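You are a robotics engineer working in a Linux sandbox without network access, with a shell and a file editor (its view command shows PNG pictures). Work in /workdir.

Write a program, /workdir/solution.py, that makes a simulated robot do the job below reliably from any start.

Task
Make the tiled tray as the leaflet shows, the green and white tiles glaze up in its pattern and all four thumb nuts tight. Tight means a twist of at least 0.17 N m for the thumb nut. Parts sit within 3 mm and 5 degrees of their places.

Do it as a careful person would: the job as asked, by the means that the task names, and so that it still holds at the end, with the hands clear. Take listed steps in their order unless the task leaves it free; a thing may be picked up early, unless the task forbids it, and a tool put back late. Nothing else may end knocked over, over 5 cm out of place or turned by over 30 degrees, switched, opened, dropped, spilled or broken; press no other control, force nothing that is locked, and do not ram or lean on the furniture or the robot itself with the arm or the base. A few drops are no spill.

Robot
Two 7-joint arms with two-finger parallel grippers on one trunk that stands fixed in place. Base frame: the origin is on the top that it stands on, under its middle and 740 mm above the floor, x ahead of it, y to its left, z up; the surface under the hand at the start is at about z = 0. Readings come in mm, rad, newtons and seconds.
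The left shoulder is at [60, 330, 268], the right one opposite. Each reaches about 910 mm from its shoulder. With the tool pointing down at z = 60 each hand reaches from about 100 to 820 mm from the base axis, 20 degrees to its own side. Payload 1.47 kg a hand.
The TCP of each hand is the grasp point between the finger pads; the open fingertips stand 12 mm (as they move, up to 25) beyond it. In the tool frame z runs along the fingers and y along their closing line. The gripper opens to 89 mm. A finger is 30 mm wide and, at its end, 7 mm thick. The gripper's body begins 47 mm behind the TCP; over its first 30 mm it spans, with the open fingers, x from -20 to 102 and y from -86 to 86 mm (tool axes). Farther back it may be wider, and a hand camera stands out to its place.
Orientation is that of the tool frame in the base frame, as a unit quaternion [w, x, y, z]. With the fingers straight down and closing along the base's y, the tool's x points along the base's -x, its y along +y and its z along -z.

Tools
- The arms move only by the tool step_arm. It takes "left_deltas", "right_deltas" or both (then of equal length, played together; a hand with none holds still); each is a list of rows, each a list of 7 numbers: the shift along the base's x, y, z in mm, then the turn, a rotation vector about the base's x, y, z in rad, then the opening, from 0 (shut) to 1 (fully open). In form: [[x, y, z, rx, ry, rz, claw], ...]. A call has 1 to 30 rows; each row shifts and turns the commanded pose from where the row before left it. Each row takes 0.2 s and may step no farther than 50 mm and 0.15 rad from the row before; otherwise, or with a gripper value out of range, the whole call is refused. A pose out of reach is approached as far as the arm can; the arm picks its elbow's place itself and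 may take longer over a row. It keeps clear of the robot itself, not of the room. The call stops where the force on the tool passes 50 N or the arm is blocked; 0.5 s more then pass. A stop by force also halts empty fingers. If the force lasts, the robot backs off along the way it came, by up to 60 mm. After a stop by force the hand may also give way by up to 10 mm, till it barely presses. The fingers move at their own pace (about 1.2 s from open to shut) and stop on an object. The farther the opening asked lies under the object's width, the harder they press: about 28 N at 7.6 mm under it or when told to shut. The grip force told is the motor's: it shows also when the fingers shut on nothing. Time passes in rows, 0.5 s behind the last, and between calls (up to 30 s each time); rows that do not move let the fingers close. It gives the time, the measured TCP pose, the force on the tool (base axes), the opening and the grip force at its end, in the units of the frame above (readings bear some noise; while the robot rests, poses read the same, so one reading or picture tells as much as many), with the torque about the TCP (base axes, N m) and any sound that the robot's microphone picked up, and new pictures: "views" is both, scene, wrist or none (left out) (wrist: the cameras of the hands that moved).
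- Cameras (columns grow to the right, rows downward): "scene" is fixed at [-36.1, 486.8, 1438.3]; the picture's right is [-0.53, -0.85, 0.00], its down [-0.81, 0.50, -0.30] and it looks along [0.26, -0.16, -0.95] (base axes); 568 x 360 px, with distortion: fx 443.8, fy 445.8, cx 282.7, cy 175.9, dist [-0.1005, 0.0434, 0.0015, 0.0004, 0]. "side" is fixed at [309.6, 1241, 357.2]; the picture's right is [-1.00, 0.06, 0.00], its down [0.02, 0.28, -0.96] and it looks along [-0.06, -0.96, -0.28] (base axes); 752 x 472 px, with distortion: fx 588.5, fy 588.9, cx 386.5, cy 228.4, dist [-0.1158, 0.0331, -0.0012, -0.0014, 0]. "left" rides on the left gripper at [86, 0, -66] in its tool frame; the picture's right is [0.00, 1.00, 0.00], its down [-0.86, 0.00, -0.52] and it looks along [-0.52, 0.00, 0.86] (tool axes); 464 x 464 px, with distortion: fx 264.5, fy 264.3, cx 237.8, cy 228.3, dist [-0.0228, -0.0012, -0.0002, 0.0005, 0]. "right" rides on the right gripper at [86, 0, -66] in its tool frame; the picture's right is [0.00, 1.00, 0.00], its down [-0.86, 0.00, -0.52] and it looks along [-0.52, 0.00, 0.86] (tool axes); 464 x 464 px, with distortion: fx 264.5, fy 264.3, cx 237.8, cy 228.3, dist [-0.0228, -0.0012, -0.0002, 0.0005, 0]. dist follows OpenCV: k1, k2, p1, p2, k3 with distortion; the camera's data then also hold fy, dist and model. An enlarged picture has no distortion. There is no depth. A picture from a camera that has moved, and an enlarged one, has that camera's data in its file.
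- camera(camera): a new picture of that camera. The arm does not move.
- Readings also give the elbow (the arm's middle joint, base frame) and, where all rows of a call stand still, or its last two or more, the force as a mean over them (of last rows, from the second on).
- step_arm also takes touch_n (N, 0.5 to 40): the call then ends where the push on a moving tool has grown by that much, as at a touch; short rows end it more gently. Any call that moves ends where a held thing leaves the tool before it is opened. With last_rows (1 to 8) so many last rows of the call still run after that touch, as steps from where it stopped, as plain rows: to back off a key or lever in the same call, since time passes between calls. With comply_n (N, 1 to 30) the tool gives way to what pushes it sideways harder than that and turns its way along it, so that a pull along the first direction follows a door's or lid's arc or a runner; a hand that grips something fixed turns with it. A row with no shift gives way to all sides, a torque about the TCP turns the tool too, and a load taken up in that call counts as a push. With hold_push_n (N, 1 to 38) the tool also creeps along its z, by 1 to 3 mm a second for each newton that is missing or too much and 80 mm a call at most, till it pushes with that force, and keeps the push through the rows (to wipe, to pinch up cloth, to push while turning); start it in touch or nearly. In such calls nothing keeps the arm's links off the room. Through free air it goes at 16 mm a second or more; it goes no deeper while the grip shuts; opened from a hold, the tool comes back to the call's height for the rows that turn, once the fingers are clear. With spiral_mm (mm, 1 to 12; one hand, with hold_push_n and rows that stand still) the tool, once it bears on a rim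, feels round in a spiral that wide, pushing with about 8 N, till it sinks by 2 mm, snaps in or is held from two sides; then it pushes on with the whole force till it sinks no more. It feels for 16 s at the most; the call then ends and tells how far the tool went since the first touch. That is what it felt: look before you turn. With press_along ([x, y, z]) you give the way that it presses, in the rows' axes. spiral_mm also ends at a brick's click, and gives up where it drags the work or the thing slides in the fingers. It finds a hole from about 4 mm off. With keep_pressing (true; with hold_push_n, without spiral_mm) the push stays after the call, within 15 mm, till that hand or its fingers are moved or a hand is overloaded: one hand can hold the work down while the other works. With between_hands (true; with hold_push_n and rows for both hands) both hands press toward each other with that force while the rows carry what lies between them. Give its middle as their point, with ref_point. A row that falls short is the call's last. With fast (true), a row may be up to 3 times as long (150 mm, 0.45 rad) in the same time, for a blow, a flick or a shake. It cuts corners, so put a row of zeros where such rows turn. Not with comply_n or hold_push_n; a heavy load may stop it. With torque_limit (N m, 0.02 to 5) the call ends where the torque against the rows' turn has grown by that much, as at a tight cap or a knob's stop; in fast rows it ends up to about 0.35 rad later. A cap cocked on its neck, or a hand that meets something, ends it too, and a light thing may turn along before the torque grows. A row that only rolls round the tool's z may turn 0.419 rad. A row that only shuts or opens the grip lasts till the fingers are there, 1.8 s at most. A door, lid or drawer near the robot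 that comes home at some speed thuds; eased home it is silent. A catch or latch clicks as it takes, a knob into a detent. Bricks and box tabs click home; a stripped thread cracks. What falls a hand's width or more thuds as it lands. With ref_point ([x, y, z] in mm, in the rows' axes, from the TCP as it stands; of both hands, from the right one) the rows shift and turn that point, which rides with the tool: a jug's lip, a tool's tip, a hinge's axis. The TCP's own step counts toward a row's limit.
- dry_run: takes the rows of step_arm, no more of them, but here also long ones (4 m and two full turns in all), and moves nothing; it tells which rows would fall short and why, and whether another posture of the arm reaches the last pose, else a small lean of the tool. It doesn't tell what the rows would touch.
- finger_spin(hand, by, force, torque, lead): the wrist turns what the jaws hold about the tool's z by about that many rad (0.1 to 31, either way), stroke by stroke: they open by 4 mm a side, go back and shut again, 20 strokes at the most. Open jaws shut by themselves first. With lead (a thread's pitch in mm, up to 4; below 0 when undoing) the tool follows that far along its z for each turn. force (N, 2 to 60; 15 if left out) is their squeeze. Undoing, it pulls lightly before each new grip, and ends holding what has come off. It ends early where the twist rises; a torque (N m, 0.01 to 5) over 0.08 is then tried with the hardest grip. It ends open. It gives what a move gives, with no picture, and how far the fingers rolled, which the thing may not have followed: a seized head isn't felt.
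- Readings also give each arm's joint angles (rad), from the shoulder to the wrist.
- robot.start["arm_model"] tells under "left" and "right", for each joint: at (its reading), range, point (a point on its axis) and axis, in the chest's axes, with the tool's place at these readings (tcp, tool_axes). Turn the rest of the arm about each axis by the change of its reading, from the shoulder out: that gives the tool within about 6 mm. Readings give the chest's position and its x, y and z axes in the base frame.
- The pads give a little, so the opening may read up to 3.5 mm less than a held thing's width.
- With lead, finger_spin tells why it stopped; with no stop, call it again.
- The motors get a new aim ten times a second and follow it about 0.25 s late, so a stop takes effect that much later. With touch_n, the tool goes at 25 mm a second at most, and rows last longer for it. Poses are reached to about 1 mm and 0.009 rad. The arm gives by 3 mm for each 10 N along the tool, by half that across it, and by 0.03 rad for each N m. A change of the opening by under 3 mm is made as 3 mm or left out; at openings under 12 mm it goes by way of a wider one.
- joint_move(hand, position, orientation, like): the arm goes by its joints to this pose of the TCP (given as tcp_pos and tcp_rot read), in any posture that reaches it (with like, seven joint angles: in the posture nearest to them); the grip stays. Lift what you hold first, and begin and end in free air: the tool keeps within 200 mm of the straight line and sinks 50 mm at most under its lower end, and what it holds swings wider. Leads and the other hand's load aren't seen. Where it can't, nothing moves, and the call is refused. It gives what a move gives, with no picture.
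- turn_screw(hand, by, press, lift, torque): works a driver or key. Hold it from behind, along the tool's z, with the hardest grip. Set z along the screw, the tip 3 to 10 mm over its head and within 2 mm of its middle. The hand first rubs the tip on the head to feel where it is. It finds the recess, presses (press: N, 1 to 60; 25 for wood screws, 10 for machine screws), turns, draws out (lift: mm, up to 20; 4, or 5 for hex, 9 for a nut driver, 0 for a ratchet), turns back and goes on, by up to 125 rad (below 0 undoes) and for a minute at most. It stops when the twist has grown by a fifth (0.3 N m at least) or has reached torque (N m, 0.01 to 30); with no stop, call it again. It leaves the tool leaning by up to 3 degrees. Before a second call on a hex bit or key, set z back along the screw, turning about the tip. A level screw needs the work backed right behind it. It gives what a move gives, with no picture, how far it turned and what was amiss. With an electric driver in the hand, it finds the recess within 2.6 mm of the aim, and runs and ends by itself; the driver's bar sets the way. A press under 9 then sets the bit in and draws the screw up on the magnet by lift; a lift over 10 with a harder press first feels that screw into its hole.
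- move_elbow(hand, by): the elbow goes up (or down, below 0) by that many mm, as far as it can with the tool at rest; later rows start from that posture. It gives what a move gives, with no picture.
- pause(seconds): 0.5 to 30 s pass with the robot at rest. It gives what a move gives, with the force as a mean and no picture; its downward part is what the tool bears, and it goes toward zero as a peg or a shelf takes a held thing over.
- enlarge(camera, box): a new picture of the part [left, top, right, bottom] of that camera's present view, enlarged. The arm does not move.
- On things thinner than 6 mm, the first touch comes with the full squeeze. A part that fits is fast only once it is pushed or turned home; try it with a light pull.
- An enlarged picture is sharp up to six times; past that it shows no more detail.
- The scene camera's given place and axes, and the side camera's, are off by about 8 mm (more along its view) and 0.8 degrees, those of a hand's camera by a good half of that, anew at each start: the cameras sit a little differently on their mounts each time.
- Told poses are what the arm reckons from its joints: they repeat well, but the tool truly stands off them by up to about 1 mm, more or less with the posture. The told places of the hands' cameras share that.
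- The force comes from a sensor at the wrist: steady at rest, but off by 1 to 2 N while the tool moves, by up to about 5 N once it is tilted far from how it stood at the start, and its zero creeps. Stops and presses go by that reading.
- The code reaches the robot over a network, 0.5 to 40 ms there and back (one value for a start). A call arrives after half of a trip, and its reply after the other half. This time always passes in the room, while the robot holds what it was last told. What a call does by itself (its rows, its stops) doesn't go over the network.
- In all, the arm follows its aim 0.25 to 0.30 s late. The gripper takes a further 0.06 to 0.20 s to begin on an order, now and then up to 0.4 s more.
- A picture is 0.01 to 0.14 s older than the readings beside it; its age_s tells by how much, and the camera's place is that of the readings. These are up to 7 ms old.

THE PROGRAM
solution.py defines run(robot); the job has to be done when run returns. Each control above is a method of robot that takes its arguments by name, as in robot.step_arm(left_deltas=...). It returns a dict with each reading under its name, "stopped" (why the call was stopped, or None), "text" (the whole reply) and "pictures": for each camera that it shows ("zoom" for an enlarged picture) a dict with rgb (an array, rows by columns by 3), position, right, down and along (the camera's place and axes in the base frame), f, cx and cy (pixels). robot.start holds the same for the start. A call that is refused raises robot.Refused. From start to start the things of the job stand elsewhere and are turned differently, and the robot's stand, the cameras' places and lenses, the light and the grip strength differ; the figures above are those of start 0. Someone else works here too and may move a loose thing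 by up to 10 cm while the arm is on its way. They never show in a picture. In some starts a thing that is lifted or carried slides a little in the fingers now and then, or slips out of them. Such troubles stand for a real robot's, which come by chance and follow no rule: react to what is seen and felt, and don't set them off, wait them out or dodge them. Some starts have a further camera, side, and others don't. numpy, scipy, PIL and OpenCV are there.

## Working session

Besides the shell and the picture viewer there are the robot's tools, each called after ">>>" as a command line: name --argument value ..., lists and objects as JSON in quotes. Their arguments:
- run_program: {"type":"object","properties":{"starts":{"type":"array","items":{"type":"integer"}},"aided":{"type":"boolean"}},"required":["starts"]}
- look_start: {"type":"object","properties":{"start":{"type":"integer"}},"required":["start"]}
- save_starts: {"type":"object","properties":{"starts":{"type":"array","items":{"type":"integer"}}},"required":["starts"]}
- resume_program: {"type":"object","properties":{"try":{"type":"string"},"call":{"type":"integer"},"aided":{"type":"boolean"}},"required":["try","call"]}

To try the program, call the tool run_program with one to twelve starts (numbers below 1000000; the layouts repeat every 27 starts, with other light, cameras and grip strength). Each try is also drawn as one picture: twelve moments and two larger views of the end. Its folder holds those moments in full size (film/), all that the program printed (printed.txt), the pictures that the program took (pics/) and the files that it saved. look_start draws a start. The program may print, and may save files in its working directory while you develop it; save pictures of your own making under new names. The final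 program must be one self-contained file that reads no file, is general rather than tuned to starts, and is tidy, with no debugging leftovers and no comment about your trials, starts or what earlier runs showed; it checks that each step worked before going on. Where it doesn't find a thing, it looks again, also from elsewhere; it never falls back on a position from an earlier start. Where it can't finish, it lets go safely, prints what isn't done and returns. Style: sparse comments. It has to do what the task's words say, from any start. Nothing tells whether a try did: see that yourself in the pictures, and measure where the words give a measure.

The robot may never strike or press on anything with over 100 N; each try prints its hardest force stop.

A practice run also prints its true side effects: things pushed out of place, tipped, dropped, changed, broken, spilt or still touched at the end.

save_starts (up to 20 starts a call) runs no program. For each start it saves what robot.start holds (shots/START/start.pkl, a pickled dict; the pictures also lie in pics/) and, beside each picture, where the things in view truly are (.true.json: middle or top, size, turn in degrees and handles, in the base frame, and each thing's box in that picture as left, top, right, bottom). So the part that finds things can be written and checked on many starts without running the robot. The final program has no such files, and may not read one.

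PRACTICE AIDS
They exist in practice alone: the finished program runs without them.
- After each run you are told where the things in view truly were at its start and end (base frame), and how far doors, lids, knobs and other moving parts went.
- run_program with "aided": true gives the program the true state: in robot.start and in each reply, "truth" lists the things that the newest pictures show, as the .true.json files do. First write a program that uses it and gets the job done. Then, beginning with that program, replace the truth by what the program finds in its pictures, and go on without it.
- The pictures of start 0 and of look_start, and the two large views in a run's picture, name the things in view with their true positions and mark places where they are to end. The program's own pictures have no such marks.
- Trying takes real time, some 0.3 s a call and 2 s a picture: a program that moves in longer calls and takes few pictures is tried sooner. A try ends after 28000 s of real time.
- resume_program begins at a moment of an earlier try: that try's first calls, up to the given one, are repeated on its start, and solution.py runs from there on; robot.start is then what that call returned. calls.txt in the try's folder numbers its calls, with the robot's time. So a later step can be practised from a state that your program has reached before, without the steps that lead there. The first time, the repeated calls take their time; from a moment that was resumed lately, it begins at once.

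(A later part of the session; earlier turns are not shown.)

```bash
cd /workdir; cat src/d_rig.py
```

```text
# ---------------------------------------------------------------- moving about and looking

HIGH, SURVEY, CLOSE = 330, 300, 170
MAST_RADIUS, BASE_RADIUS = 42, 65
HOPELESS = 7


def ramp(value, fine, risky):
    """0 on the safe side of fine, 1 at risky, and steeply more beyond."""
    return max((value - fine) / (risky - fine), 0) ** 2


class Rig:
    """Both arms with their cameras: picks safe poses and ways, and keeps the bench up to date."""

    def __init__(self, robot):
        self.robot, self.bench = robot, Bench()
        self.arms = [Arm(robot, 'left'), Arm(robot, 'right')]
        self.aim, self.failed_aims = None, []

    def other(self, arm):
        return self.arms[arm is self.arms[0]]

    def risk(self, arm, T, body, obstacles=()):
        """How risky it is to have the body's points at that tool pose; trouble begins at about 1."""
        points, skeleton = apply(T, body), arm.skeleton(T)
        elbow, wrist, flange = skeleton[[4, 9, 14]]
        span, radius, roll = norm(wrist - arm.shoulder), norm((flange - arm.shoulder)[:2]), abs(arm.polar(T)[3])
        posts = np.array([[0, 0], self.other(arm).shoulder[:2], arm.shoulder[:2]])
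        to_posts = cdist(points[:, :2], posts) - [MAST_RADIUS, BASE_RADIUS, BASE_RADIUS]
        to_mast, to_other = cdist(skeleton[:15, :2], posts[:2]).min(0)
        risk = (ramp(span, 620, 636) + 0.1 * ramp(span, 450, 620) + ramp(radius, 240, 205)
                + ramp(roll, 2.4, 2.95) + 0.01 * roll ** 2
                + ramp(to_posts.min(), 32, 10) + ramp(to_mast, 135, 90) + ramp(to_other, 210, 160)
                + 1.5 * np.log1p(ramp(self.bench.hazard(points).max(), -28, 3))
                + 0.5 * ramp(self.bench.hazard(elbow[None])[0], -20, 100) + ramp(wrist[2], 135, 85))
        if obstacles:
            hand = points[:len(hand_points(0))] + [0, 0, 3]
            risk += ramp(clearance(hand, obstacles), 5, 1.5) + ramp(hand[:, 2].min(), 3, -1)
        for failed_arm, aim in self.failed_aims:
            if failed_arm is arm:
                risk += 0.5 * np.exp(-norm(difference(aim, T) / [40, 40, 200, 0.5, 0.5, 0.5]) ** 2)
        return risk

    def effort(self, arm, T):
        return 0.0003 * norm(T[:3, 3] - arm.T[:3, 3]) + 0.03 * abs(arm.polar(T)[3] - arm.present_polar()[3])

    def lifted(self, arm, T):
        """The pose, raised so that the fingers and their load pass over all parts."""
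        skyline = max([STUD_TOP] + [p.top for p in self.bench.parts]) + (8 if arm.load else 20)
        return raised(T, max(skyline - apply(T, arm.outfit())[:, 2].min(), 0))

    def route(self, arm, target):
        """Poses on a way round the shoulder to the target, by a detour if that is safer."""
        start, end, body = arm.present_polar(), arm.polar(target), arm.outfit()

        def through(*corners, step=60, turn=0.3):
            poses = []
            for a, b in zip(corners, corners[1:]):
                d = b - a
                length, angle = norm([d[0], max(a[0], b[0]) * d[1], d[2]]), abs(d[1] + d[3]) + norm(d[4:])
                poses += [arm.from_polar(*p) for p in np.linspace(a, b, int(max(length / step, angle / turn)) + 2)[1:]]
            return poses

        def rating(*corners):
            risks = [self.risk(arm, T, body) for T in through(*corners)]
            return max(max(risks) - unavoidable, 0) + 0.03 * sum(risks) + 0.004 * len(risks), corners

        unavoidable = max(self.risk(arm, T, body) for T in (arm.T, target))
        ways = [rating(start, end)]
        if ways[0][0] > 0.3 + 0.1 * unavoidable:
            middle = (start + end) / 2
            ways += [rating(start, np.r_[via, 0, 0], end) for via in itertools.product(
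                (250, 340, 430, 520, 610), (start[1], middle[1], end[1]),
                (middle[2], max(start[2], end[2], 200)), (start[3], end[3]))]
        return through(*cheapest(ways)[1], step=32 if arm.load else 46, turn=0.14)

    def rise(self, arm):
        target = self.lifted(arm, arm.T)
        if target[2, 3] > arm.T[2, 3] + 2:
            arm.line(target, 16)

    def make_way(self, arm, poses):
        """Takes the other arm away if it is near those poses of this one."""
        other = self.other(arm)
        busy = np.vstack([np.r_[arm.skeleton(T), apply(T, arm.outfit()[::9] * 0.6)] for T in poses[::-3]])

        def crowding(T):
            return ramp(cdist(other.skeleton(T)[3:], busy).min(), 270, 190)

        if crowding(other.T) > 0.15:
            outward, roll = np.sign(other.shoulder[1]), np.clip(other.present_polar()[3], -1.3, 1.3)
            parks = [other.from_polar(radius, outward * bearing, HIGH, roll)
                     for radius in (250, 340) for bearing in np.arange(-0.6, 1.9, 0.3)]
            _, park = cheapest((2 * crowding(T) + self.risk(other, T, other.outfit()) - 0.03 * outward * other.polar(T)[1], T)
                               for T in parks)
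            if crowding(park) < crowding(other.T) - 0.1:
                self.travel(other, park, first=False)

    def tidy_posture(self, arm, allowed):
        high = raised(arm.T, max(CLOSE - arm.T[2, 3], 0))
        if arm.winding() > allowed and not arm.load and self.risk(arm, high, arm.outfit()) < 0.6:
            arm.line(high)
            arm.unwind()

    def travel(self, arm, target, gap=None, first=True):
        """Goes to the target, or over it if it is low; the arm that comes first has the right of way."""
        self.rise(arm)
        self.tidy_posture(arm, 1.2)
        poses = self.route(arm, self.lifted(arm, target))
        if first:
            self.make_way(arm, poses)
        self.aim = arm, target
        arm.follow(poses, [arm.gap if gap is None else gap] * len(poses))
        if target[2, 3] >= CLOSE:
            self.tidy_posture(arm, 0.5)

    def look_at(self, point, height, arms=None, roll=None):
        """A picture of that point from that height if it is safe, taken with about that roll of the wrist."""
        arms = arms or [arm for arm in self.arms if not arm.load]
        options = [(2 * HOPELESS, arms[0], arms[0].T)]
        for (dislike, z), arm, slant, yaw in itertools.product(((0, height), (2.5, SURVEY)), arms,
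                                                               (0.45, 0.65, 0.85), np.arange(16) * PI / 8):
            if dislike < cheapest(options)[0]:
                T = tool_pose(*point[:2], z, yaw + yaw_of(arm.T)) @ pose(x=slant * (z + 66) - 86)
                unwanted = self.effort(arm, T) if roll is None else 0.3 * (arm.polar(T)[3] - roll) ** 2
                options.append((self.risk(arm, T, outfit(FULL_GAP)) + dislike + unwanted + ramp(slant, 0.45, 0.8), arm, T))
        _, arm, T = cheapest(options)
        self.travel(arm, T, None if arm.load else FULL_GAP)
        return arm.look()

    def study(self, view):
        sure = self.bench.refresh(view)
        self.bench.chart(view)
        return sure

    def glance(self):
        self.bench.chart(View(self.robot.camera(camera='scene')['pictures']['scene']), 20)

    def find_board(self):
        bench = self.bench
        bench.board = bench.board or Part('board', pose())
        for roll in (None, 0, 1.5, -1.5, None, 0):
            point, _ = bench.lead(['board'])
            view = self.look_at(point, SURVEY, roll=roll)
            if bench.find_tray(view, point):
                return
            bench.chart(view)
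            self.glance()
        raise Mishap('the board was not found')

    def relocate_tray(self, arms=None):
        for roll in (None, 1.5, -1.5):
            near = self.bench.board.centre
            if self.bench.find_tray(self.look_at(near, SURVEY, arms, roll), near):
                return
        self.glance()
        self.find_board()

    def calibrate(self, arm):
        board = Part('board', self.bench.board.T)
        side = np.copysign(1, arm.present_polar()[3])
        views = [self.look_at(board.centre, height, [arm], side * roll)
                 for height, roll in ((SURVEY, 1.9), (SURVEY, 0), (SURVEY, -1.9), (CLOSE, -1.2))]
        error, support = fit_mount(views, board)
        if support < 0.55:
            raise Mishap(f'the {arm.name} camera could not be calibrated')
        arm.error, arm.calibrated = error, True
        self.bench.move_tray(board.T)
        for view in views:
            self.study(view)

    def examine(self, guess):
        """Looks from three sides at what may be a fallen part, and enters it as it truly lies; False if it is none."""
        bench, height = self.bench, guess.centre[2] + 95 + guess.size[0] / 4
        views = [self.look_at(guess.centre, height, roll=-1.8)]
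        views += [self.look_at(guess.centre, height, [self.aim[0]], roll) for roll in (0, 1.8)]
        bench.loose = [p for p in bench.loose if p is not guess]
        _, guess = bench.rummage(views, guess.kind, guess.centre, int(guess.size[0] / 2 + 50))
        agreement, part = recognise(views, guess, bench.parts)
        if agreement < 0.68 or any(p.distance(part.centre) < 0 for p in bench.known(part.kind)):
            return False
        if part.toppled is None:
            bench.settle(part)
        bench.loose.append(part)
        part.trust, part.clutter = EXAMINED, bench.clutter_round(views, part)
        return True

    def missing(self, kinds):
        return [kind for kind in kinds if len(self.bench.known(kind)) < KIT[kind]]

    def search(self, kinds, looks):
        """Looks around till all parts of those kinds are known."""
        bench, decoys = self.bench, []
        for look in range(looks):
            if not self.missing(kinds):
                return
            at_loss = bench.last_loss is not None and look % 3 == 0
            point, searched = (bench.last_loss, look // 3) if at_loss else bench.lead(self.missing(kinds))
            view = self.look_at(point, (SURVEY, CLOSE)[searched % 2], roll=(None, 1.7, -1.7, 0, None)[searched % 5])
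            self.study(view)
            for kind in self.missing(kinds) if searched or bench.last_loss is not None else ():
                score, guess = bench.rummage([view], kind, point, 210, decoys)
                if score > 0.35 and not self.examine(guess):
                    decoys.append(guess)

    def take_stock(self, kinds=KIT, looks=7):
        """Finds the missing parts of those kinds, and makes sure how each new one lies."""
        for _ in range(2):
            self.search(kinds, looks)
            if all([self.examine(part) for part in list(self.bench.loose) if part.trust == GLIMPSED]):
                return

    def survey(self):
        if not all(arm.calibrated for arm in self.arms):
            self.glance()
            for arm in self.arms:
                arm.line(raised(arm.T, HIGH - arm.T[2, 3]))
                self.bench.chart(arm.look())
            self.find_board()
        for arm in sorted(self.arms, key=lambda arm: arm is not self.aim[0]):
            if not arm.calibrated:
                self.glance()
                self.calibrate(arm)
        self.glance()
        self.search(KIT, 10)
        for part in self.bench.loose:
            part.trust = max(part.trust, SURVEYED)
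```

```bash
cd /workdir; sed -n 1,270p src/e_job.py
```

```text
# ---------------------------------------------------------------- the job

THREAD, STROKE, TIGHT = 5.6, 2.05, 0.25


class Step:
    """A part's place on the board, where along it the fingers hold it, and how far off its place it is laid down."""

    def __init__(self, half_turn, kind, place, hold=0, offset=(0, 0)):
        self.kind, self.hold = kind, hold
        self.place = pose(yaw=half_turn * PI) @ pose(*place)
        self.laid = self.place @ pose(*offset)


STEPS = [Step(half_turn, *row) for row in [
    ('long rail', (0, -86.6, BOARD_TOP, 0), -38, (0, 0.6)),
    ('white tile', (-25.6, -25.2, BOARD_TOP, -PI / 2), 20),
    ('green tile', (-50.7, 50.9, BOARD_TOP, PI), 44, (43, 0)),
    ('green tile', (-76.0, -25.3, BOARD_TOP, PI / 2), 0, (0, 13)),
    ('short rail', (111.6, 0, BOARD_TOP, PI / 2), -14, (0, 0.6)),
    ('thumb nut', (111, 86, RAIL_TOP, 0)),
    ('thumb nut', (111, -86, RAIL_TOP, 0)),
] for half_turn in (0, 1)]


def turns(kind):
    """The turns that leave a part of that kind looking the same."""
    return np.arange(12) * PI / 6 if kind == 'thumb nut' else (0, PI)


def grip_for(kind, shift=0.0, lean=0.0, heel=0.0):
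    """The tool's pose in the part's frame; it leans about its y and heels about the part's length."""
    tips = max(FINGERTIPS[kind], 2 + 15 * abs(np.sin(lean)), 18 * abs(np.sin(heel)))
    return (tool_pose(shift, 0, tips, 0) @ twist([0, 0, 0, heel, 0, 0]) @ twist([0, 0, 0, 0, lean, 0])
            @ pose(z=-tip_reach(size_of(kind)[1])))


def all_grips(kind):
    """Every grip that can carry the part, with how much less it is liked than the plain one."""
    end = max(size_of(kind)[0] / 2 - 6, 10)
    ways = itertools.product({0, -0.35 * end, 0.35 * end, -0.7 * end, 0.7 * end}, (0, -0.25, 0.25, -0.45, 0.45))
    return sorted([(0.006 * abs(shift) + 1.2 * abs(lean), grip_for(kind, shift, lean)) for shift, lean in ways],
                  key=lambda way: way[0])


def righting(part, turn, grip):
    """What a grip on a toppled part leaves to be desired, and the grip to put it down with so that it rolls back."""
    x, y, z = part.toppled @ (part.T @ pose(yaw=turn))[:3, :3]
    shift, lean = apply(grip, [0, 0, tip_reach(part.size[1])])[0], np.arcsin(grip[2, 0])
    if part.material != BRASS:
        return 3 * abs(lean), grip_for(part.kind, shift, lean, np.clip(-np.arctan2(y, z), -1.0, 1.0))
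    wanted = wrap(-np.arctan2(x, z) - 1) + 1
    final = np.clip(lean + wanted, -0.45, 1.05)
    dislike = 2 * abs(y) + 2 * max(min(abs(wanted), 1.3) - abs(final - lean), 0) + ramp(abs(lean), 0.25, 0.4)
    return dislike, grip_for(part.kind, shift, final)


class Assembly(Rig):
    def __init__(self, robot):
        super().__init__(robot)
        self.tight = set()

    def misplacement(self, step, part):
        """How far the part is off its place in mm; a degree of turn counts as 0.7 mm."""
        off = inv(self.bench.board.T @ step.place) @ part.T
        return max(norm(off[:2, 3]), np.degrees(abs(wrap(yaw_of(off), PI))) * 0.7)

    # ------------------------------------------------------------ choosing grips

    def placings(self, step):
        """The ways to put the part in: risk, arm, grip, and the part's turn on its place."""
        body = outfit(size_of(step.kind)[1] + 8)
        for arm, turn in itertools.product(self.arms, turns(step.kind)):
            grip = grip_for(step.kind, step.hold * (np.cos(turn) if 'tile' in step.kind else 1))
            T = self.bench.board.T @ step.laid @ pose(yaw=turn) @ grip
            rolls = np.linspace(0, STROKE, 4) if step.kind == 'thumb nut' else [0]
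            yield max(self.risk(arm, T @ pose(yaw=roll), body) for roll in rolls), arm, grip, turn

    def picking(self, arm, part, grip):
        """The risk of taking the part with that grip, and the best way to do it."""
        others, options = [p for p in self.bench.parts if p is not part], [(HOPELESS, None)]
        for (dislike, play), turn in itertools.product(((0, 9), (0.15, 4)), turns(part.kind)):
            if part.toppled is not None:
                dislike += righting(part, turn, grip)[0]
            if dislike < cheapest(options)[0]:
                T, gap = part.T @ pose(yaw=turn) @ grip, part.size[1] + 2 * play
                risk = max(self.risk(arm, T, outfit(gap), others), self.risk(arm, T @ pose(z=-70), outfit(gap)))
                risk += ramp(box_distance(finger_boxes(gap), apply(inv(T), part.clutter)).min(initial=9), 2.5, 0)
                options.append((risk + dislike + 0.3 * self.effort(arm, T), (arm, part, grip, turn, gap)))
        return cheapest(options)

    def any_picking(self, part):
        options = [(HOPELESS, None)]
        for (dislike, grip), arm in itertools.product(all_grips(part.kind), self.arms):
            if dislike < cheapest(options)[0]:
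                risk, way = self.picking(arm, part, grip)
                options.append((risk + dislike, way))
        return cheapest(options)

    def free_spot(self, arm, takers, keep_off):
        """The tool's pose that lays its load on bare table where one of the takers can pick it up."""
        bench, kind, size = self.bench, arm.load.kind, arm.load.size
        room, body = bench.room(keep_off), arm.outfit()
        spine = np.outer(np.linspace(-0.5, 0.5, 7), [size[0] - size[1], 0, 0])
        spots = []
        for cell in bench.cells[::3, ::3][room[::3, ::3] > size[1] / 2 + 22]:
            reach = [norm((cell - a.shoulder)[:2]) for a in (arm, takers[0][0])]
            rough = 0.0006 * norm(cell - arm.T[:3, 3]) + ramp(max(reach), 560, 720) + ramp(min(reach), 290, 200)
            for yaw in np.arange(12) * PI / 6 if rough < 2 else []:
                T = pose(*cell[:2], 0, yaw_of(arm.T) + yaw)
                margin = bench.read(room, apply(T, spine)).min() - size[1] / 2
                if margin > 22:
                    spots.append((rough + 0.4 * ramp(margin, 45, 22) + 0.02 * abs(wrap(yaw)), T))
        options = [(HOPELESS, None)]
        for rough, T in sorted(spots, key=lambda spot: spot[0])[:1500]:
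            if rough + 0.15 < cheapest(options)[0]:
                risk = rough + self.risk(arm, T @ inv(arm.grasp), body, bench.parts)
                if risk < cheapest(options)[0]:
                    taking = min(self.picking(taker, Part(kind, T), grip)[0] for taker, grip in takers)
                    options.append((risk + taking, T @ inv(arm.grasp)))
        return cheapest(options)[1]

    # ------------------------------------------------------------ handling

    def pick(self, arm, part, grip, turn, gap):
        bench, upright = self.bench, part.toppled is None
        part.T = part.T @ pose(yaw=turn)
        self.travel(arm, part.T @ grip @ pose(z=-70), gap)
        if part not in self.study(arm.look()):
            bench.forget(part)
            raise Mishap(f'the {part.kind} is no longer where it was')
        if upright:
            bench.settle(part)
        target = part.T @ grip
        arm.line(raised(target, 34))
        arm.line(raised(target, 22))
        if arm.touch(target, 0, 4, 4) > 2.5:
            part.trust = GLIMPSED
            raise Mishap(f'the fingers found no room beside the {part.kind}')
        if abs(arm.grip(part.size[1] - 10) - part.size[1] + 0.5) > (3 if upright else 7):
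            bench.forget(part)
            raise Mishap(f'the fingers missed the {part.kind}')
        bench.loose.remove(part)
        arm.load, arm.grasp = part, inv(grip if upright else righting(part, 0, grip)[1])
        self.rise(arm)
        if not arm.holds():
            raise Mishap(f'the {part.kind} slipped out of the fingers')

    def gauge_load(self, arm):
        """Measures how the load sits in the fingers; gives the picture."""
        view, part = arm.look(), arm.load
        if not arm.holds():
            raise Mishap(f'the {part.kind} slipped out of the fingers')
        freedom = [3, 1, 2, 0.002, 0.05, 0.002] if part.material == BRASS else [8, 1, 3, 0.005, 0.1, 0.01]
        trials = [(0.45, part.T)]
        for reach in (3, 6, 12):
            if cheapest(trials)[0] > 0.12:
                part.T = trials[0][1]
                doubt = 1 - fit([view], [part], self.bench.parts, freedom, reach).support
                trials.append((doubt + 0.01 * norm(difference(trials[0][1], part.T)), part.T))
        part.T = cheapest(trials)[1]
        arm.grasp = inv(view.tool) @ part.T
        return view

    def release(self, arm, play):
        """Opens the fingers; if they heel, the lower one stays where it is."""
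        T = arm.T @ arm.grasp
        part, arm.load = Part(arm.load.kind, pose(*T[:3, 3], yaw_of(T))), None
        arm.follow([arm.T @ pose(y=play * round(arm.T[2, 1]))] * 3, [part.size[1] + 2 * play] * 3)
        return part

    def set_aside(self, arm, takers=None, keep_off=()):
        upright = arm.load.toppled is None
        if upright:
            self.gauge_load(arm)
        target = self.free_spot(arm, takers or [(arm, grip_for(arm.load.kind))], keep_off)
        if target is None:
            raise Mishap(f'there is no room to put the {arm.load.kind} down')
        self.travel(arm, target)
        arm.line(raised(target, 16), 12)
        arm.touch(target, 6, 1.5)
        part = self.release(arm, 8 if upright else 2)
        part.trust = SURVEYED if upright else GLIMPSED
        self.bench.settle(part)
        self.bench.loose.append(part)
        arm.line(arm.T @ pose(z=-20), 5)
        self.rise(arm)

    def move_aside(self, part, takers=None, keep_off=()):
        if not self.any_picking(part)[1] and part.material != BRASS:
            self.loosen(part)
        _, way = self.any_picking(part)
        if not way:
            part.trust = GLIMPSED
            raise Mishap(f'neither hand can take the {part.kind}')
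        self.pick(*way)
        self.set_aside(way[0], takers, keep_off)

    def loosen(self, part):
        """Slides a part away from what keeps the fingers off it."""
        start, others = part.T, [p for p in self.bench.parts if p is not part]
        room, options = min(clearance(part.points(10), others), 0), [(HOPELESS, start)]
        for direction in RING[::6]:
            for length in (12, 24, 36):
                part.T = start @ pose(*length * direction)
                if clearance(part.points(10), others) < room - 2 or part.distance(part.clutter - [0, 0, 5]).min(initial=9) < -2:
                    break
                options.append((self.any_picking(part)[0] + 0.01 * length, part.T))
        part.T, goal = start, cheapest(options)[1]
        if goal is not start:
            self.drag(part, goal)
            part.T = goal

    def drag(self, part, goal):
        """Slides a part to the goal by pressing the spread fingertips on it."""
        gap, press, spread, quarters = (FULL_GAP, 5, 40, range(4)) if part.kind == 'board' else (56, 1.7, 0, (1, 3))
        motion, options = goal @ inv(part.T), []
        for arm, u, v, quarter in itertools.product(self.arms, {-spread, 0, spread}, {-spread, 0, spread}, quarters):
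            T = part.T @ tool_pose(u, v, part.size[2] + tip_reach(gap), quarter * PI / 2)
            rails = [p for p in self.bench.tray if p.material == WOOD]
            risk = max(self.risk(arm, T, outfit(gap), rails), self.risk(arm, motion @ T, outfit(gap)))
            options.append((risk + self.effort(arm, T) + 0.003 * np.hypot(u, v), arm, T))
        _, arm, T = cheapest(options)
        self.travel(arm, T, gap)
        self.make_way(arm, [motion @ T])
        arm.line(raised(T, 6), 16)
        if abs(arm.touch(T, 4, 0.7)) > 3:
            raise Mishap(f'the {part.kind} is not at the height that was expected')
        arm.shift(z=-press)
        arm.line(motion @ arm.T, 3, 0.02)
        self.rise(arm)

    # ------------------------------------------------------------ the steps

    def position_tray(self):
        """Slides the board to where the hands can work on it, if it lies awkwardly."""
        bench = self.bench
        start, outline = bench.board.T, bench.board.points(20)
        steps = [step for step in STEPS if step not in bench.placed]

        def sweep(shift):
            return [Part('board', pose(*shift * share) @ start) for share in (0.25, 0.5, 0.75, 1)]

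        def in_the_way(shift, parts, margin=8):
            return [p for p in parts if clearance(p.points(20), sweep(shift)) < margin]

        def awkwardness(shift):
            bench.move_tray(pose(*shift) @ start)
            risks = [cheapest(self.placings(step))[0] for step in steps]
            bench.move_tray(start)
            return max(risks) + 0.2 * sum(risks)

        options = [(awkwardness(np.zeros(2)), None)]
        for shift in sorted(np.mgrid[-180:181:30, -180:181:30].reshape(2, -1).T, key=norm)[1:]:
            trouble = 0.7 + 0.005 * norm(shift)
            if trouble < cheapest(options)[0] and not in_the_way(shift, [p for p in bench.loose if p.is_tile], 25):
                trouble += 0.4 * len(in_the_way(shift, bench.loose)) + ramp(bench.hazard(outline + [*shift, 0]).max(), -40, -10)
                if trouble + 0.2 < cheapest(options)[0]:
                    options.append((trouble + awkwardness(shift), shift))
        shift = cheapest(options)[1]
        if shift is not None:
            while blockers := in_the_way(shift, bench.loose):
                self.move_aside(blockers[0], keep_off=sweep(shift))
            self.drag(bench.board, pose(*shift) @ start)
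            bench.move_tray(pose(*shift) @ start)
            self.inspect()

    def adopt(self, step):
```

```bash
cd /workdir; sed -n 271,520p src/e_job.py; cat dev/wrap.py dev/inject.py dev/lg
```

```text
        """Counts a part that has fallen into the step's place as placed; so too a tile that can only be slid there."""
        bench = self.bench
        for part in bench.lying(step.kind):
            if bench.board.distance(part.centre) < 25 and part.toppled is None:
                off = inv(bench.board.T @ step.place) @ part.T
                low = tilt_of(off) < 0.06 and off[2, 3] < 3 + THREAD * (part.material == BRASS)
                if part.is_tile:
                    fits = low and norm(off[:2, 3]) < 55 and abs(wrap(yaw_of(off), PI)) < 0.3 or self.any_picking(part)[0] > 3
                else:
                    fits = low and norm(off[:2, 3]) < 2
                if fits:
                    bench.loose.remove(part)
                    bench.placed[step] = part
                    return True
        return False

    def clear_site(self, step):
        bench = self.bench
        site = Part(step.kind, bench.board.T @ step.laid)
        needed = np.vstack([site.points(8), apply(site.T @ grip_for(step.kind, step.hold), outfit(site.size[1] + 10))])
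        while blockers := [p for p in bench.loose if clearance(needed, [p]) < 5 or bench.is_heaped(p)]:
            self.move_aside(max(blockers, key=lambda part: part.centre[2]))

    def fetch(self, step):
        """Picks up a part for the step, first passing it on if no one grip can both take and place it."""
        for _ in range(7):
            self.take_stock([step.kind], 1 if self.bench.lying(step.kind) else 10)
            parts, placings = self.bench.lying(step.kind), sorted(self.placings(step), key=lambda way: way[0])
            if not parts:
                raise Mishap(f'no {step.kind} was found')
            if placings[0][0] > HOPELESS:
                raise Mishap(f"neither hand reaches the {step.kind}'s place")
            options, upright = [(2 * HOPELESS, None, 0)], [p for p in parts if p.toppled is None]
            for arm in self.arms:
                for (risk, _, grip, turn), part in itertools.product([w for w in placings if w[1] is arm][:2], upright):
                    pick_risk, way = self.picking(arm, part, grip)
                    options.append((risk + pick_risk, way, turn))
            risk, way, turn = cheapest(options)
            relay = placings[0][0] + 0.9
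            if risk > relay:
                relay_risk, relay_part = cheapest((self.any_picking(p)[0], p) for p in parts)
                if risk > relay + relay_risk or not way:
                    self.move_aside(relay_part, [placings[0][1:3]])
                    continue
            self.pick(*way)
            return way[0], turn
        raise Mishap(f'the {step.kind} could not be taken in a way that suits its place')

    def line_up(self, arm, site):
        """Looks at load and tray together; gives the tool's pose that puts the load on the site."""
        beside = pose(*-30 * unit(site[:2, 3])) @ site @ pose(x=-16 * (arm.load.material == WOOD))
        self.travel(arm, self.bench.board.T @ beside @ inv(arm.grasp))
        if not self.bench.track(self.gauge_load(arm)):
            self.relocate_tray([arm])
            self.travel(arm, self.bench.board.T @ beside @ inv(arm.grasp))
            self.bench.track(self.gauge_load(arm), least=0.5)
        target = self.bench.board.T @ site @ inv(arm.grasp)
        fingers = apply(raised(target, 3), outfit(arm.load.size[1] + 4))
        if tilt_of(target) > 0.2 or clearance(fingers, self.bench.tray) < 0:
            raise Mishap(f'the {arm.load.kind} has slid too far in the fingers')
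        return target

    def seat(self, arm, step, target):
        """Lowers a rail or tile, feeling for the way in; True if it went all the way down."""
        for radius in (0, 0.8) if arm.load.is_tile else (0, 0.8, 1.4, 2.0, 1.4):
            if radius:
                arm.circle(radius)
            if arm.touch(target, 3, 1.2) < 3.5:
                self.gauge_load(arm)
                if arm.load.top < step.place[2, 3] + arm.load.size[2] + 4:
                    if not arm.load.is_tile:
                        arm.shift(*1.6 * unit(arm.load.centre - self.bench.board.centre)[:2])
                    return True
        return False

    def start_thread(self, arm, target):
        """Sets the nut on the stud and gives it a first turn; True if it then withstands a light pull."""
        weight = arm.reading('contact_force')[2]
        if arm.touch(target, -2, 0.5, 2) > STUD_TOP - RAIL_TOP + 3:
            return False
        arm.shift(z=-0.7)
        nut = arm.T @ arm.grasp
        arm.follow([nut @ pose(z=-a / (2 * PI), yaw=-a) @ inv(arm.grasp) for a in np.linspace(0, STROKE, 15)[1:]])
        for pull, back in ((2.2, 1.5), (1.8, 3.3)):
            arm.shift(z=pull)
            if weight - arm.reading('contact_force')[2] > 1.3:
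                arm.shift(z=-back)
                return True
        return False

    def put_in(self, step):
        bench = self.bench
        arm, turn = self.fetch(step)
        site = step.laid @ pose(yaw=turn)
        for offset in ((0, 0), (0, 0), (0, 1), (0.9, -0.5), (-0.9, -0.5)):
            target = self.line_up(arm, site @ pose(*offset))
            arm.line(self.lifted(arm, target), 10)
            arm.hover(target, STUD_TOP + 4 - step.place[2, 3])
            if self.start_thread(arm, target) if step.kind == 'thumb nut' else self.seat(arm, step, target):
                part = bench.placed[step] = self.release(arm, 3 if 'tile' in step.kind else 4)
                part.T[2, 3] = BOARD_TOP
                if not part.is_tile:
                    part.T = raised(bench.board.T @ step.place, THREAD * (part.material == BRASS))
                return arm, bench.board.T @ site
        raise Mishap(f'the {step.kind} does not go into its place')

    def tighten(self, step, arm=None, site=None):
        """Runs the nut down with quick strokes, and tightens it with ones that feel the torque."""
        nut, grip = self.bench.placed[step], grip_for(step.kind)
        shut, free = 16, 29
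        if arm:
            start = site @ grip
            arm.roll_to(raised(start, 3))
        else:
            _, arm, _, turn = cheapest(self.placings(step))
            start = self.bench.board.T @ step.place @ pose(yaw=turn) @ grip
            self.travel(arm, start, free + 6)
            arm.line(raised(start, 5), 5)
        arm.line(start)
        arm.grip(shut)
        arc = [pose(z=a / (2 * PI), yaw=a) for a in np.linspace(0, STROKE, 6)]
        stroke, gaps = arc[1:] + arc[::-1] + arc[:1], [shut] * 5 + [free] * 6 + [shut]
        for _ in range(int((nut.T[2, 3] - RAIL_TOP - 1.3) * PI / STROKE)):
            if abs(arm.reading('opening') - 2 * NUT_RADIUS) > 3:
                raise Mishap('the fingers lost the thumb nut')
            nut.T = raised(nut.T, -STROKE / PI)
            if not arm.follow([arm.T @ T for T in stroke * 2], gaps * 2, torque_limit=0.12):
                break
        for _ in range(24):
            if abs(wrap(yaw_of(arm.T) - yaw_of(start))) > 0.1:
                arm.grip(max(free, arm.gap))
                arm.roll_to(start)
            if arm.spin(STROKE, TIGHT):
                nut.T = self.bench.board.T @ step.place
                self.tight.add(step)
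                return
        raise Mishap('the thumb nut does not get tight')

    def inspect(self):
        """Measures where the tiles lie in the tray, and checks that nothing is missing from it."""
        bench, views = self.bench, []
        doubtful = list(bench.placed.values())
        for roll in (None, 1.6, -1.6):
            views.append(self.look_at(bench.board.centre, CLOSE, roll=roll))
            if not bench.track(views[-1]):
                self.relocate_tray()
                continue
            doubtful = [part for part in doubtful if not bench.confirm(views[-1], part)]
            self.study(views[-1])
            if not doubtful:
                return
        for part in doubtful:
            buried = clearance(part.points(10) + [0, 0, 9], bench.loose) < 5
            if not buried and (part.is_tile or max(colour_match(view, part, bench.parts)[0] for view in views) < 0.5):
                bench.forget(part)
                raise Mishap(f'a {part.kind} is not in its place')

    def slide_home(self, step):
        tile, home = self.bench.placed[step], self.bench.board.T @ step.place
        goal = home @ pose(yaw=PI * (home[:2, 0] @ tile.T[:2, 0] < 0))
        self.drag(tile, goal @ inv(pose(*tile.T[:2, 3], BOARD_TOP, yaw_of(tile.T))) @ tile.T)
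        tile.T = goal

    def true_up(self):
        for allowed in (1.4, 1.6, 1.8, 2.0, 2.2, 2.4):
            self.inspect()
            errors = [(-self.misplacement(step, tile), step)
                      for step, tile in self.bench.placed.items() if 'tile' in step.kind]
            error, step = cheapest(errors + [(0, None)])
            if -error < allowed:
                return
            self.slide_home(step)
        raise Mishap(f'a {step.kind} does not slide to its place')

    def build(self, steps):
        for step in steps:
            hand = ()
            if step not in self.bench.placed:
                self.tight.discard(step)
                if not self.adopt(step):
                    self.clear_site(step)
                    if not any('tile' in done.kind for done in self.bench.placed):
                        self.position_tray()
                        self.clear_site(step)
                    hand = self.put_in(step)
                if 'tile' in step.kind and self.misplacement(step, self.bench.placed[step]) > 5:
                    self.slide_home(step)
            if step.kind == 'thumb nut' and step not in self.tight:
                self.tighten(step, *hand)
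        self.true_up()

    # ------------------------------------------------------------ mishaps

    def free_hands(self):
        for arm in self.arms:
            if arm.load and not arm.holds():
                arm.load.T = arm.T @ arm.grasp
                self.bench.forget(arm.load)
                arm.load = None
            if not arm.load and arm.reading('grasp_force') > 4:
                arm.grip(min(arm.reading('opening') + 8, FULL_GAP))
            self.rise(arm)
        for arm in self.arms:
            if arm.load:
                self.set_aside(arm)

    def insist(self, action, *arguments, attempts=8):
        self.failed_aims = []
        for attempt in range(attempts):
            try:
                if attempt:
                    self.free_hands()
                    if all(arm.calibrated for arm in self.arms):
                        self.take_stock()
                        self.inspect()
                return action(*arguments)
            except (Mishap, self.robot.Refused):
                if attempt == attempts - 1:
                    raise
                self.failed_aims += [self.aim] if self.aim else []

    def withdraw(self):
        try:
            self.free_hands()
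        finally:
            for arm in self.arms:
                if arm.load:
                    arm.line(raised(arm.T, -arm.T[2, 3]), 3, touch_n=3)
                    self.release(arm, 6)
                arm.line(raised(arm.T, max(CLOSE - arm.T[2, 3], 0)))


def run(robot):
    job = Assembly(robot)
    try:
        job.insist(job.survey, attempts=4)
        for count in range(1, len(STEPS) + 1):
            job.insist(job.build, STEPS[:count])
    except (Mishap, robot.Refused) as trouble:
        left = [step.kind for step in STEPS if step not in (job.tight if step.kind == 'thumb nut' else job.bench.placed)]
        print(f'The tray is not finished: {trouble}. Still to be fitted: {", ".join(left) or "nothing"}.')
    try:
        job.withdraw()
    except (Mishap, robot.Refused) as trouble:
        print(f'The hands may not be clear: {trouble}.')


import pickle, traceback, sys, os, zlib, base64
np.set_printoptions(precision=1, suppress=True, linewidth=220)
DEV = dict(skip_tighten=False, steps=None, out='out.txt')
class Spy:
    def __init__(s, robot):
        s.r, s.start, s.Refused, s.rec, s.clock, s.truth, s.snaps = robot, robot.start, robot.Refused, [], 0, None, {}
        s.states = {}
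        if DEV.get('state'): s.start = {**s.start, **DEV['state']['start']}
    def __getattr__(s, name):
        def call(**k):
            try: r = getattr(s.r, name)(**k)
            except s.Refused as e:
                s.rec.append((name, k, str(e))); P('REFUSED', name, str(e)[:300]); raise
            s.rec.append((name, k, r)); s.clock = r.get('clock', s.clock)
            if name == 'camera': s.truth = r.get('truth')
            st = r.get('stopped')
            if st and 'as much as was asked' not in st: P('STOP', name, st[:160])
            for key in r:
                if ' hand ' in key or (key == 'sound' and r[key]): P('KEY', key, r[key])
            return r
        return call
DEPTH = [0]
def P(*a): print('%4d %4.0f' % (len(SPY.rec), SPY.clock), ' ' * DEPTH[0], *a, file=OUT, flush=True)
def fT(T):
    e = np.degrees([yaw_of(T), tilt_of(T)])
    return '(%.1f,%.1f,%.1f|%.1f%s)' % (*T[:3, 3], e[0], ' t%.1f' % e[1] if e[1] > .3 else '')
def F(a):
    if isinstance(a, Arm): return a.name[0].upper()
    if isinstance(a, Part): return ''.join(w[0] for w in a.kind.split()) + fT(a.T)
    if isinstance(a, Step): return 'S%d' % STEPS.index(a)
    if isinstance(a, View): return 'view'
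    if isinstance(a, np.ndarray) and a.shape == (4, 4): return fT(a)
    if isinstance(a, (list, tuple)): return '[' + ' '.join(F(x) for x in (a if len(a) < 5 else a[-1:])) + ']'
    if isinstance(a, float): return '%.2f' % a
    return str(a)[:40]
def trace(cls, name, before=True, after=False, extra=None):
    f = getattr(cls, name)
    def g(self, *a, **k):
        if before: P(name, *map(F, a), *[F(v) for v in k.values()])
        DEPTH[0] += 1; del FITS[:]
        try: r = f(self, *a, **k)
        except Mishap as e:
            if not getattr(e, 'told', 0): P('MISHAP', e); e.told = 1; MISHAPS.append('%d:%s' % (len(SPY.rec), e))
            raise
        finally: DEPTH[0] -= 1
        if after: P(name, *([] if before else map(F, a[:2])), '->', F(r), extra(self, *a) if extra else '')
        return r
    setattr(cls, name, g)
FITS, MISHAPS = [], []
_fit = fit
def fit(*a):
    r = _fit(*a); FITS.append('%.2f/%.2f/%.2f' % r[:3]); return r
_fm = fit_mount
def fit_mount(*a):
    E, s = _fm(*a); P('mount', difference(np.eye(4), E) * [1, 1, 1, 1000, 1000, 1000], '%.2f' % s, F(a[1]), err(a[1])); return E, s
def err(p):
    T = [t for t in SPY.truth or [] if t['name'].endswith(p.kind)]
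    if not T: return ''
    t = min(T, key=lambda t: norm(t['centre'] - p.centre)); d = p.centre - t['centre']
    return 'err%s%s%s' % (d[:2] if p.kind == 'board' else d, '' if 'nut' in p.kind else '%.1f' % wrap(np.degrees(yaw_of(p.T)) - t['yaw'], 180), ' TILT%d' % t['tilt'] if t['tilt'] else '')
_look = Arm.look
def look(arm):
    v = _look(arm); b = JOB.bench
    SPY.snaps[len(SPY.rec)] = dict(name=arm.name, error=arm.error, mount=arm.mount, opening=float(arm.reading('opening')), table=arm.table,
        load=arm.load and (arm.load.kind, arm.load.T), tray=[(p.kind, p.T) for p in b.tray], loose=[(p.kind, p.T) for p in b.loose])
    return v
Arm.look = look
_init = Assembly.__init__
def init(self, robot):
    global JOB
    _init(self, robot); JOB = self
    if DEV.get('state'): restore(self, DEV['state'])
def state(j):
    b = j.bench; pp = lambda p: (p.kind, p.T)
    return zlib.compress(pickle.dumps(dict(arms=[dict(error=a.error, mount=a.mount, table=a.table, gap=a.gap, calibrated=True) for a in j.arms],
        bench=dict(empty=b.empty, depth=b.depth.astype(np.float32), seen=b.seen, top=b.top, unsearched=b.unsearched), board=pp(b.board),
        start={'arm_model': SPY.start['arm_model'], 'pictures': {h: {k: v for k, v in SPY.start['pictures'][h].items() if k != 'rgb'} for h in ('left', 'right')}},
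        placed={STEPS.index(s): pp(p) for s, p in b.placed.items()}, loose=[pp(p) for p in b.loose], tight=[STEPS.index(s) for s in j.tight])))
def restore(j, s):
    b = j.bench; vars(b).update(s['bench']); b.board = Part(*s['board']); b.loose = [Part(*p) for p in s['loose']]
    b.placed = {STEPS[i]: Part(*p) for i, p in s['placed'].items()}; j.tight = {STEPS[i] for i in s['tight']}
    for a, d in zip(j.arms, s['arms']): vars(a).update(d)
    j.survey = lambda: None
    for p in b.loose: p.trust = SURVEYED
_build = Assembly.build
def build(j, steps):
    if DEV.get('state') and len(steps) <= len(DEV['state']['placed']): return
    if len(MISHAPS) > DEV.get('cap', 99): raise RuntimeError('cap')
    SPY.states[len(SPY.rec)] = state(j); P('BUILD', len(steps) - 1); return _build(j, steps)
Assembly.build = build
Assembly.__init__ = init
_refresh = Bench.refresh
def refresh(b, view):
    old = list(b.loose); r = _refresh(b, view)
    for p in old:
        if p not in b.loose: P('- gone', F(p), err(p))
    for p in b.loose:
        if p not in old: P('+ new', F(p), err(p))
    return r
Bench.refresh = refresh
_route = Rig.route
def route(j, arm, T):
    r = _route(j, arm, T); b = arm.outfit(); k = [j.risk(arm, t, b) for t in r[::-2]]; p = arm.polar(T)
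    P('go', F(arm), fT(T), 'r%.0f roll%.1f rows%d risk %.2f max %.2f q35 %s elb %.0f' % (p[0], p[3], len(r), k[0], max(k), arm.reading('joint angles')[[2, 4]], norm(arm.reading('elbow') - arm.joints(arm.T)[1]))); return r
Rig.route = route
def hand(a, *_): return 'F%s %s open%.1f' % (a.reading('contact_force'), 'dev%s' % (difference(_[0], a.T)[[0, 1, 5]] * [1, 1, 1000]) if _ and np.ndim(_[0]) else '', a.reading('opening'))
for n in 'pick set_aside move_aside drag put_in tighten inspect relocate_tray calibrate find_board free_hands'.split(): trace(Assembly, n)
trace(Arm, 'touch', False, True, hand); trace(Arm, 'spin', False, True, hand)
trace(Arm, 'unwind', False, True, lambda a: '%s %s' % (a.reading('joint angles'), fT(a.T))); trace(Arm, 'circle')
trace(Assembly, 'gauge_load', False, True, lambda j, a: '%s grasp%s %s' % (FITS, fT(DOWN @ a.grasp), err(a.load)))
trace(Assembly, 'start_thread', False, True, lambda j, a, *_: hand(a))
trace(Bench, 'track', False, True, lambda b, *_: '%s %s %s' % (FITS, F(b.board), err(b.board)))
trace(Bench, 'confirm', False, True, lambda b, v, p: '%s rel%s %s' % (FITS, fT(inv(b.board.T) @ p.T), err(p)))
trace(Bench, 'forget'); trace(Assembly, 'loosen'); trace(Assembly, 'examine', True, True, lambda j, g: 'clutter %d' % len(j.bench.loose[-1].clutter) if j.bench.loose else '')
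trace(Bench, 'rummage', False, True)
_adopt = Assembly.adopt
def adopt(j, s):
    r = _adopt(j, s)
    if r: P('ADOPT', F(s), F(j.bench.placed[s]))
    return r
Assembly.adopt = adopt
_rec = recognise
def recognise(*a):
    s, p = _rec(*a); P('RECOG %.2f' % s, F(p), p.toppled, err(p)); return s, p
_tighten = Assembly.tighten
def tighten(j, step, *a):
    if DEV['skip_tighten'] and STEPS.index(step) not in DEV.get('but', ()): j.tight.add(step)
    else: return _tighten(j, step, *a)
Assembly.tighten = tighten
_run = run
def run(robot):
    global SPY, OUT
    SPY, OUT, t = Spy(robot), open(DEV['out'], 'w'), time.time()
    if DEV['steps']: del STEPS[DEV['steps']:]
    try: _run(SPY)
    except Exception:
        P(traceback.format_exc()); print(traceback.format_exc()[-250:])
    finally:
        if DEV['out'] == 'out.txt': pickle.dump((SPY.start, SPY.rec, SPY.snaps), open('rec.pkl', 'wb')); pickle.dump(SPY.states, open('states.pkl', 'wb'))
        print('sim %.0f real %.0f cpu %.0f placed %d tight %d' % (SPY.clock, time.time() - t, time.process_time(), len(JOB.bench.placed), len(JOB.tight)), ' | '.join(m.replace('the ', '') for m in MISHAPS)[:300])
DEV.update(skip_tighten=True, cap=45)
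INJ = dict(rng=None, rows=None, done=set())
_pick2 = Assembly.pick
def pick2(j, arm, part, *a):
    INJ['rng'] = rng = INJ['rng'] or np.random.default_rng(int(abs(SPY.r.start['left_joint angles'][0]) * 1e3) + DEV.get('seed', 0))
    INJ['rows'] = None
    if len(j.bench.placed) not in INJ['done']:
        INJ['done'].add(len(j.bench.placed)); INJ['rows'] = int(3 + rng.exponential(9))
    return _pick2(j, arm, part, *a)
Assembly.pick = pick2
_follow = Arm.follow
def follow(arm, poses, gaps=None, **o):
    n = INJ['rows']
    if arm.load and n is not None:
        if n < len(poses) or o:
            INJ['rows'] = None; rng = INJ['rng']
            if n and not o: _follow(arm, poses[:n], gaps and gaps[:n])
            if not arm.load.is_tile and rng.random() < .6 and clearance(arm.T[None, :3, 3] * [1, 1, 0], JOB.bench.tray) > 30:
                rot = [0, rng.uniform(.3, .7), 0] if arm.load.material == BRASS else [rng.choice([-.6, .6]), 0, 0]
                T = raised(arm.T, 5); _follow(arm, [T @ twist([0, 0, 0, *np.array(rot) * k / 6]) for k in range(1, 7)])
            g = arm.gap; _follow(arm, [arm.T], [arm.load.size[1] + 22]); _follow(arm, [raised(arm.T, 12), raised(arm.T, 25)]); _follow(arm, [arm.T], [g])
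            P('INJECT', arm.load.kind, fT(arm.T)); raise Mishap('X')
        INJ['rows'] -= len(poses)
    return _follow(arm, poses, gaps, **o)
Arm.follow = follow
#!/bin/bash
# lg RUN from to [extra grep -v]
awk -v a=$2 -v b=$3 '$1>=a && $1<=b' /workdir/runs/${1/_/_start}/out.txt | grep -v "confirm.*True\|inspect\|BUILD${4:+\|$4}" | sed 's/  */ /g; s/ view//g; s/^ *\([0-9]*\) [0-9]* /\1 /; s/out of reach, approached as far as the arm can//; s/; the commanded pose.*//' | cut -c1-${W:-170}
```

```bash
cd /workdir; W=220 dev/lg 017_6 138 152; echo ------; W=220 dev/lg 017_6 274 295
```

```text
138 go R (340.8,-309.0,300.0|149.2) r282 roll-0.6 rows9 risk 0.01 max 0.01 q35 [-0. -0.] elb 5
138 go L (215.3,525.8,330.0|-129.0) r250 roll-0.0 rows26 risk 0.00 max 0.06 q35 [1. 0.] elb 134
141 unwind -> None [-0.9 -0.8 -0. 2.4 -0. 1.5 -0. ] (215.8,525.0,330.4|-128.9)
143 + new lr(258.7,-271.9,-0.0|107.0) err[-0.3 -0.9 -0. ]0.0
143 examine lr(258.7,-271.9,-0.0|107.0)
143 go L (241.5,-266.8,165.0|-16.4) r624 roll-2.2 rows32 risk 0.22 max 0.22 q35 [-0. -0.] elb 2
143 go R (215.3,-525.8,330.0|93.2) r250 roll-0.6 rows8 risk 0.00 max 0.02 q35 [0.1 0.1] elb 36
145 KEY left hand  row 26 (row 26: the arm would meet the other arm; short by 6.0 mm and 0.035 rad)
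145 MISHAP the left hand did not get to its aim
145 free_hands
145 examine lr(258.7,-271.9,-0.0|107.0)
147 unwind -> None [ 1.1 0. 0.2 2. -0. 1.1 -1.3] (197.7,-126.5,229.8|32.0)
147 go L (248.2,-286.5,165.0|54.3) r645 roll-0.9 rows4 risk 0.38 max 0.38 q35 [ 0.2 -0. ] elb 1
148 KEY left hand  row 1 (row 1: the arm would meet the other arm; short by 44.0 mm and 0.087 rad)
148 MISHAP the left hand did not get to its aim
148 free_hands
148 examine lr(258.7,-271.9,-0.0|107.0)
148 go L (244.1,-261.5,165.0|-35.5) r619 roll-2.5 rows9 risk 0.52 max 0.52 q35 [ 0.2 -0. ] elb 2
149 KEY left hand  row 1 (row 1: the arm would meet the other arm; short by 17.0 mm and 0.14 rad)
149 MISHAP the left hand did not get to its aim
149 free_hands
149 examine lr(258.7,-271.9,-0.0|107.0)
149 go R (306.7,-314.4,165.0|138.5) r247 roll-0.8 rows7 risk 0.05 max 0.34 q35 [-0.2 -0.1] elb 63
149 go L (215.3,525.8,330.0|157.1) r250 roll-1.3 rows21 risk 0.02 max 0.02 q35 [ 0.2 -0. ] elb 2
152 unwind -> None [-0.8 -0.8 -0.1 2.4 -0. 1.5 -1.2] (215.3,525.2,329.8|156.7)
------
275 go R (222.6,161.9,137.1|-92.2) r518 roll0.3 rows15 risk 0.09 max 0.23 q35 [ 0.8 -0.3] elb 60
279 unwind -> None [ 1.1 0.2 0.2 1.9 -0. 1. -0.2] (220.9,163.3,170.9|-92.4)
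279 go R (217.0,156.8,137.1|-2.4) r512 roll1.8 rows14 risk 0.05 max 0.05 q35 [ 0.2 -0. ] elb 9
281 rummage [view] white tile -> [0.8089831 wt(224.4,152.6,2.6|80.2)] 
281 RECOG 0.94 wt(221.9,154.3,14.6|87.2 t21.2) None err[ 0.4 -1.4 -0.2]2.2 TILT22
281 examine -> True clutter 25
281 examine gt(212.9,294.2,2.2|153.5)
281 go R (252.1,292.4,126.7|177.4) r651 roll-1.3 rows23 risk 0.98 max 1.02 q35 [ 0.3 -0.1] elb 18
282 KEY right hand  row 5 (row 5: the arm would meet the other arm; short by 6.0 mm and 0.14 rad)
282 MISHAP the right hand did not get to its aim
282 free_hands
282 examine gt(212.9,294.2,2.2|153.5)
282 go R (246.2,273.5,126.7|148.2) r632 roll-1.8 rows32 risk 1.10 max 1.10 q35 [ 0.2 -0.1] elb 14
285 go R (244.8,317.0,126.7|-144.4) r673 roll-0.7 rows17 risk 1.20 max 1.21 q35 [-0.1 0.1] elb 9
285 go L (340.5,522.0,330.0|-172.5) r340 roll-0.5 rows3 risk 0.00 max 0.00 q35 [-0. -0.] elb 6
288 go R (212.3,293.8,126.7|35.7) r642 roll2.4 rows31 risk 2.07 max 2.07 q35 [0. 0.] elb 1
289 KEY right hand  row 22 (row 22: the arm would meet the other arm; short by 13.0 mm and 0.14 rad)
289 MISHAP the right hand did not get to its aim
289 free_hands
289 examine gt(212.9,294.2,2.2|153.5)
289 go R (241.1,266.9,126.7|136.0) r624 roll-2.0 rows23 risk 1.31 max 1.31 q35 [ 0. -0.] elb 2
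290 KEY right hand  row 1 (row 1: the arm would meet the other arm; short by 5.0 mm and 0.14 rad)
290 MISHAP the right hand did not get to its aim
290 free_hands
290 examine gt(212.9,294.2,2.2|153.5)
290 go R (248.9,309.8,126.7|-156.5) r667 roll-0.9 rows15 risk 1.32 max 1.32 q35 [ 0. -0.] elb 2
291 KEY right hand  row 1 (row 1: the arm would meet the other arm; short by 11.0 mm and 0.14 rad)
291 MISHAP the right hand did not get to its aim
291 free_hands
291 examine gt(212.9,294.2,2.2|153.5)
291 go R (249.4,279.8,126.7|158.5) r639 roll-1.6 rows20 risk 1.65 max 1.65 q35 [ 0. -0.] elb 2
292 KEY right hand  row 1 (row 1: the arm would meet the other arm; short by 7.0 mm and 0.14 rad)
292 MISHAP the right hand did not get to its aim
292 free_hands
292 examine gt(212.9,294.2,2.2|153.5)
292 go R (228.5,258.2,126.7|113.5) r612 roll-2.5 rows26 risk 1.66 max 1.66 q35 [ 0. -0.] elb 2
293 KEY right hand  row 1 (row 1: the arm would meet the other arm; short by 4.0 mm and 0.14 rad)
293 MISHAP the right hand did not get to its aim
293 free_hands
293 examine gt(212.9,294.2,2.2|153.5)
293 go R (213.6,294.2,126.7|-179.0) r643 roll-1.3 rows17 risk 2.18 max 2.26 q35 [ 0. -0.] elb 2
294 KEY right hand  row 1 (row 1: the arm would meet the other arm; short by 8.0 mm and 0.14 rad)
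294 MISHAP the right hand did not get to its aim
294 free_hands
```

```bash
cd /workdir; grep -h "STOP" runs/017_*/out.txt | sed 's/^ *[0-9]* *[0-9]* *//; s/[0-9.]\+/N/g' | cut -c1-150 | sort | uniq -c | sort -rn | head -20
```

```text
      5 STOP step_arm stopped in row N (left hand): the held thing left the tool; the commanded pose is now the measured one
      4 STOP step_arm stopped in row N (right hand): the held thing left the tool; the commanded pose is now the measured one
      1 STOP step_arm stopped in row N (right hand): the force on the tool passed its limit at N N (the readings are from after the stop); the commanded pose 
```

```bash
cd /workdir; for s in 6 12 19 22 3 7 17 20; do echo "== $s"; grep -h "KEY .* hand" runs/017_start$s/out.txt | sed 's/  */ /g; s/row [0-9]* (row [0-9]*://; s/short by.*//' | awk '{c=$1; $1="";$2=""; k=$0; if(k!=last){printf "%s%s\n", c, k}; last=k}' | head -12; done
```

```text
== 6
145  KEY left hand out of reach, approached as far as the arm can the arm would meet the other arm;
282  KEY right hand out of reach, approached as far as the arm can the arm would meet the other arm;
== 12
588  KEY right hand out of reach, approached as far as the arm can the arm would meet the other arm;
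== 19
159  KEY left hand out of reach, approached as far as the arm can the arm would meet the other arm;
342  KEY right hand out of reach, approached as far as the arm can the arm would meet the other arm;
== 22
222  KEY right hand out of reach, approached as far as the arm can the arm would meet the other arm;
648  KEY right hand out of reach, approached as far as the arm can the arm is stretched;
== 3
22  KEY right hand out of reach, approached as far as the arm can the arm would meet the other arm;
== 7
== 17
== 20
1025  KEY left hand out of reach, approached as far as the arm can the arm would meet the other arm;
```

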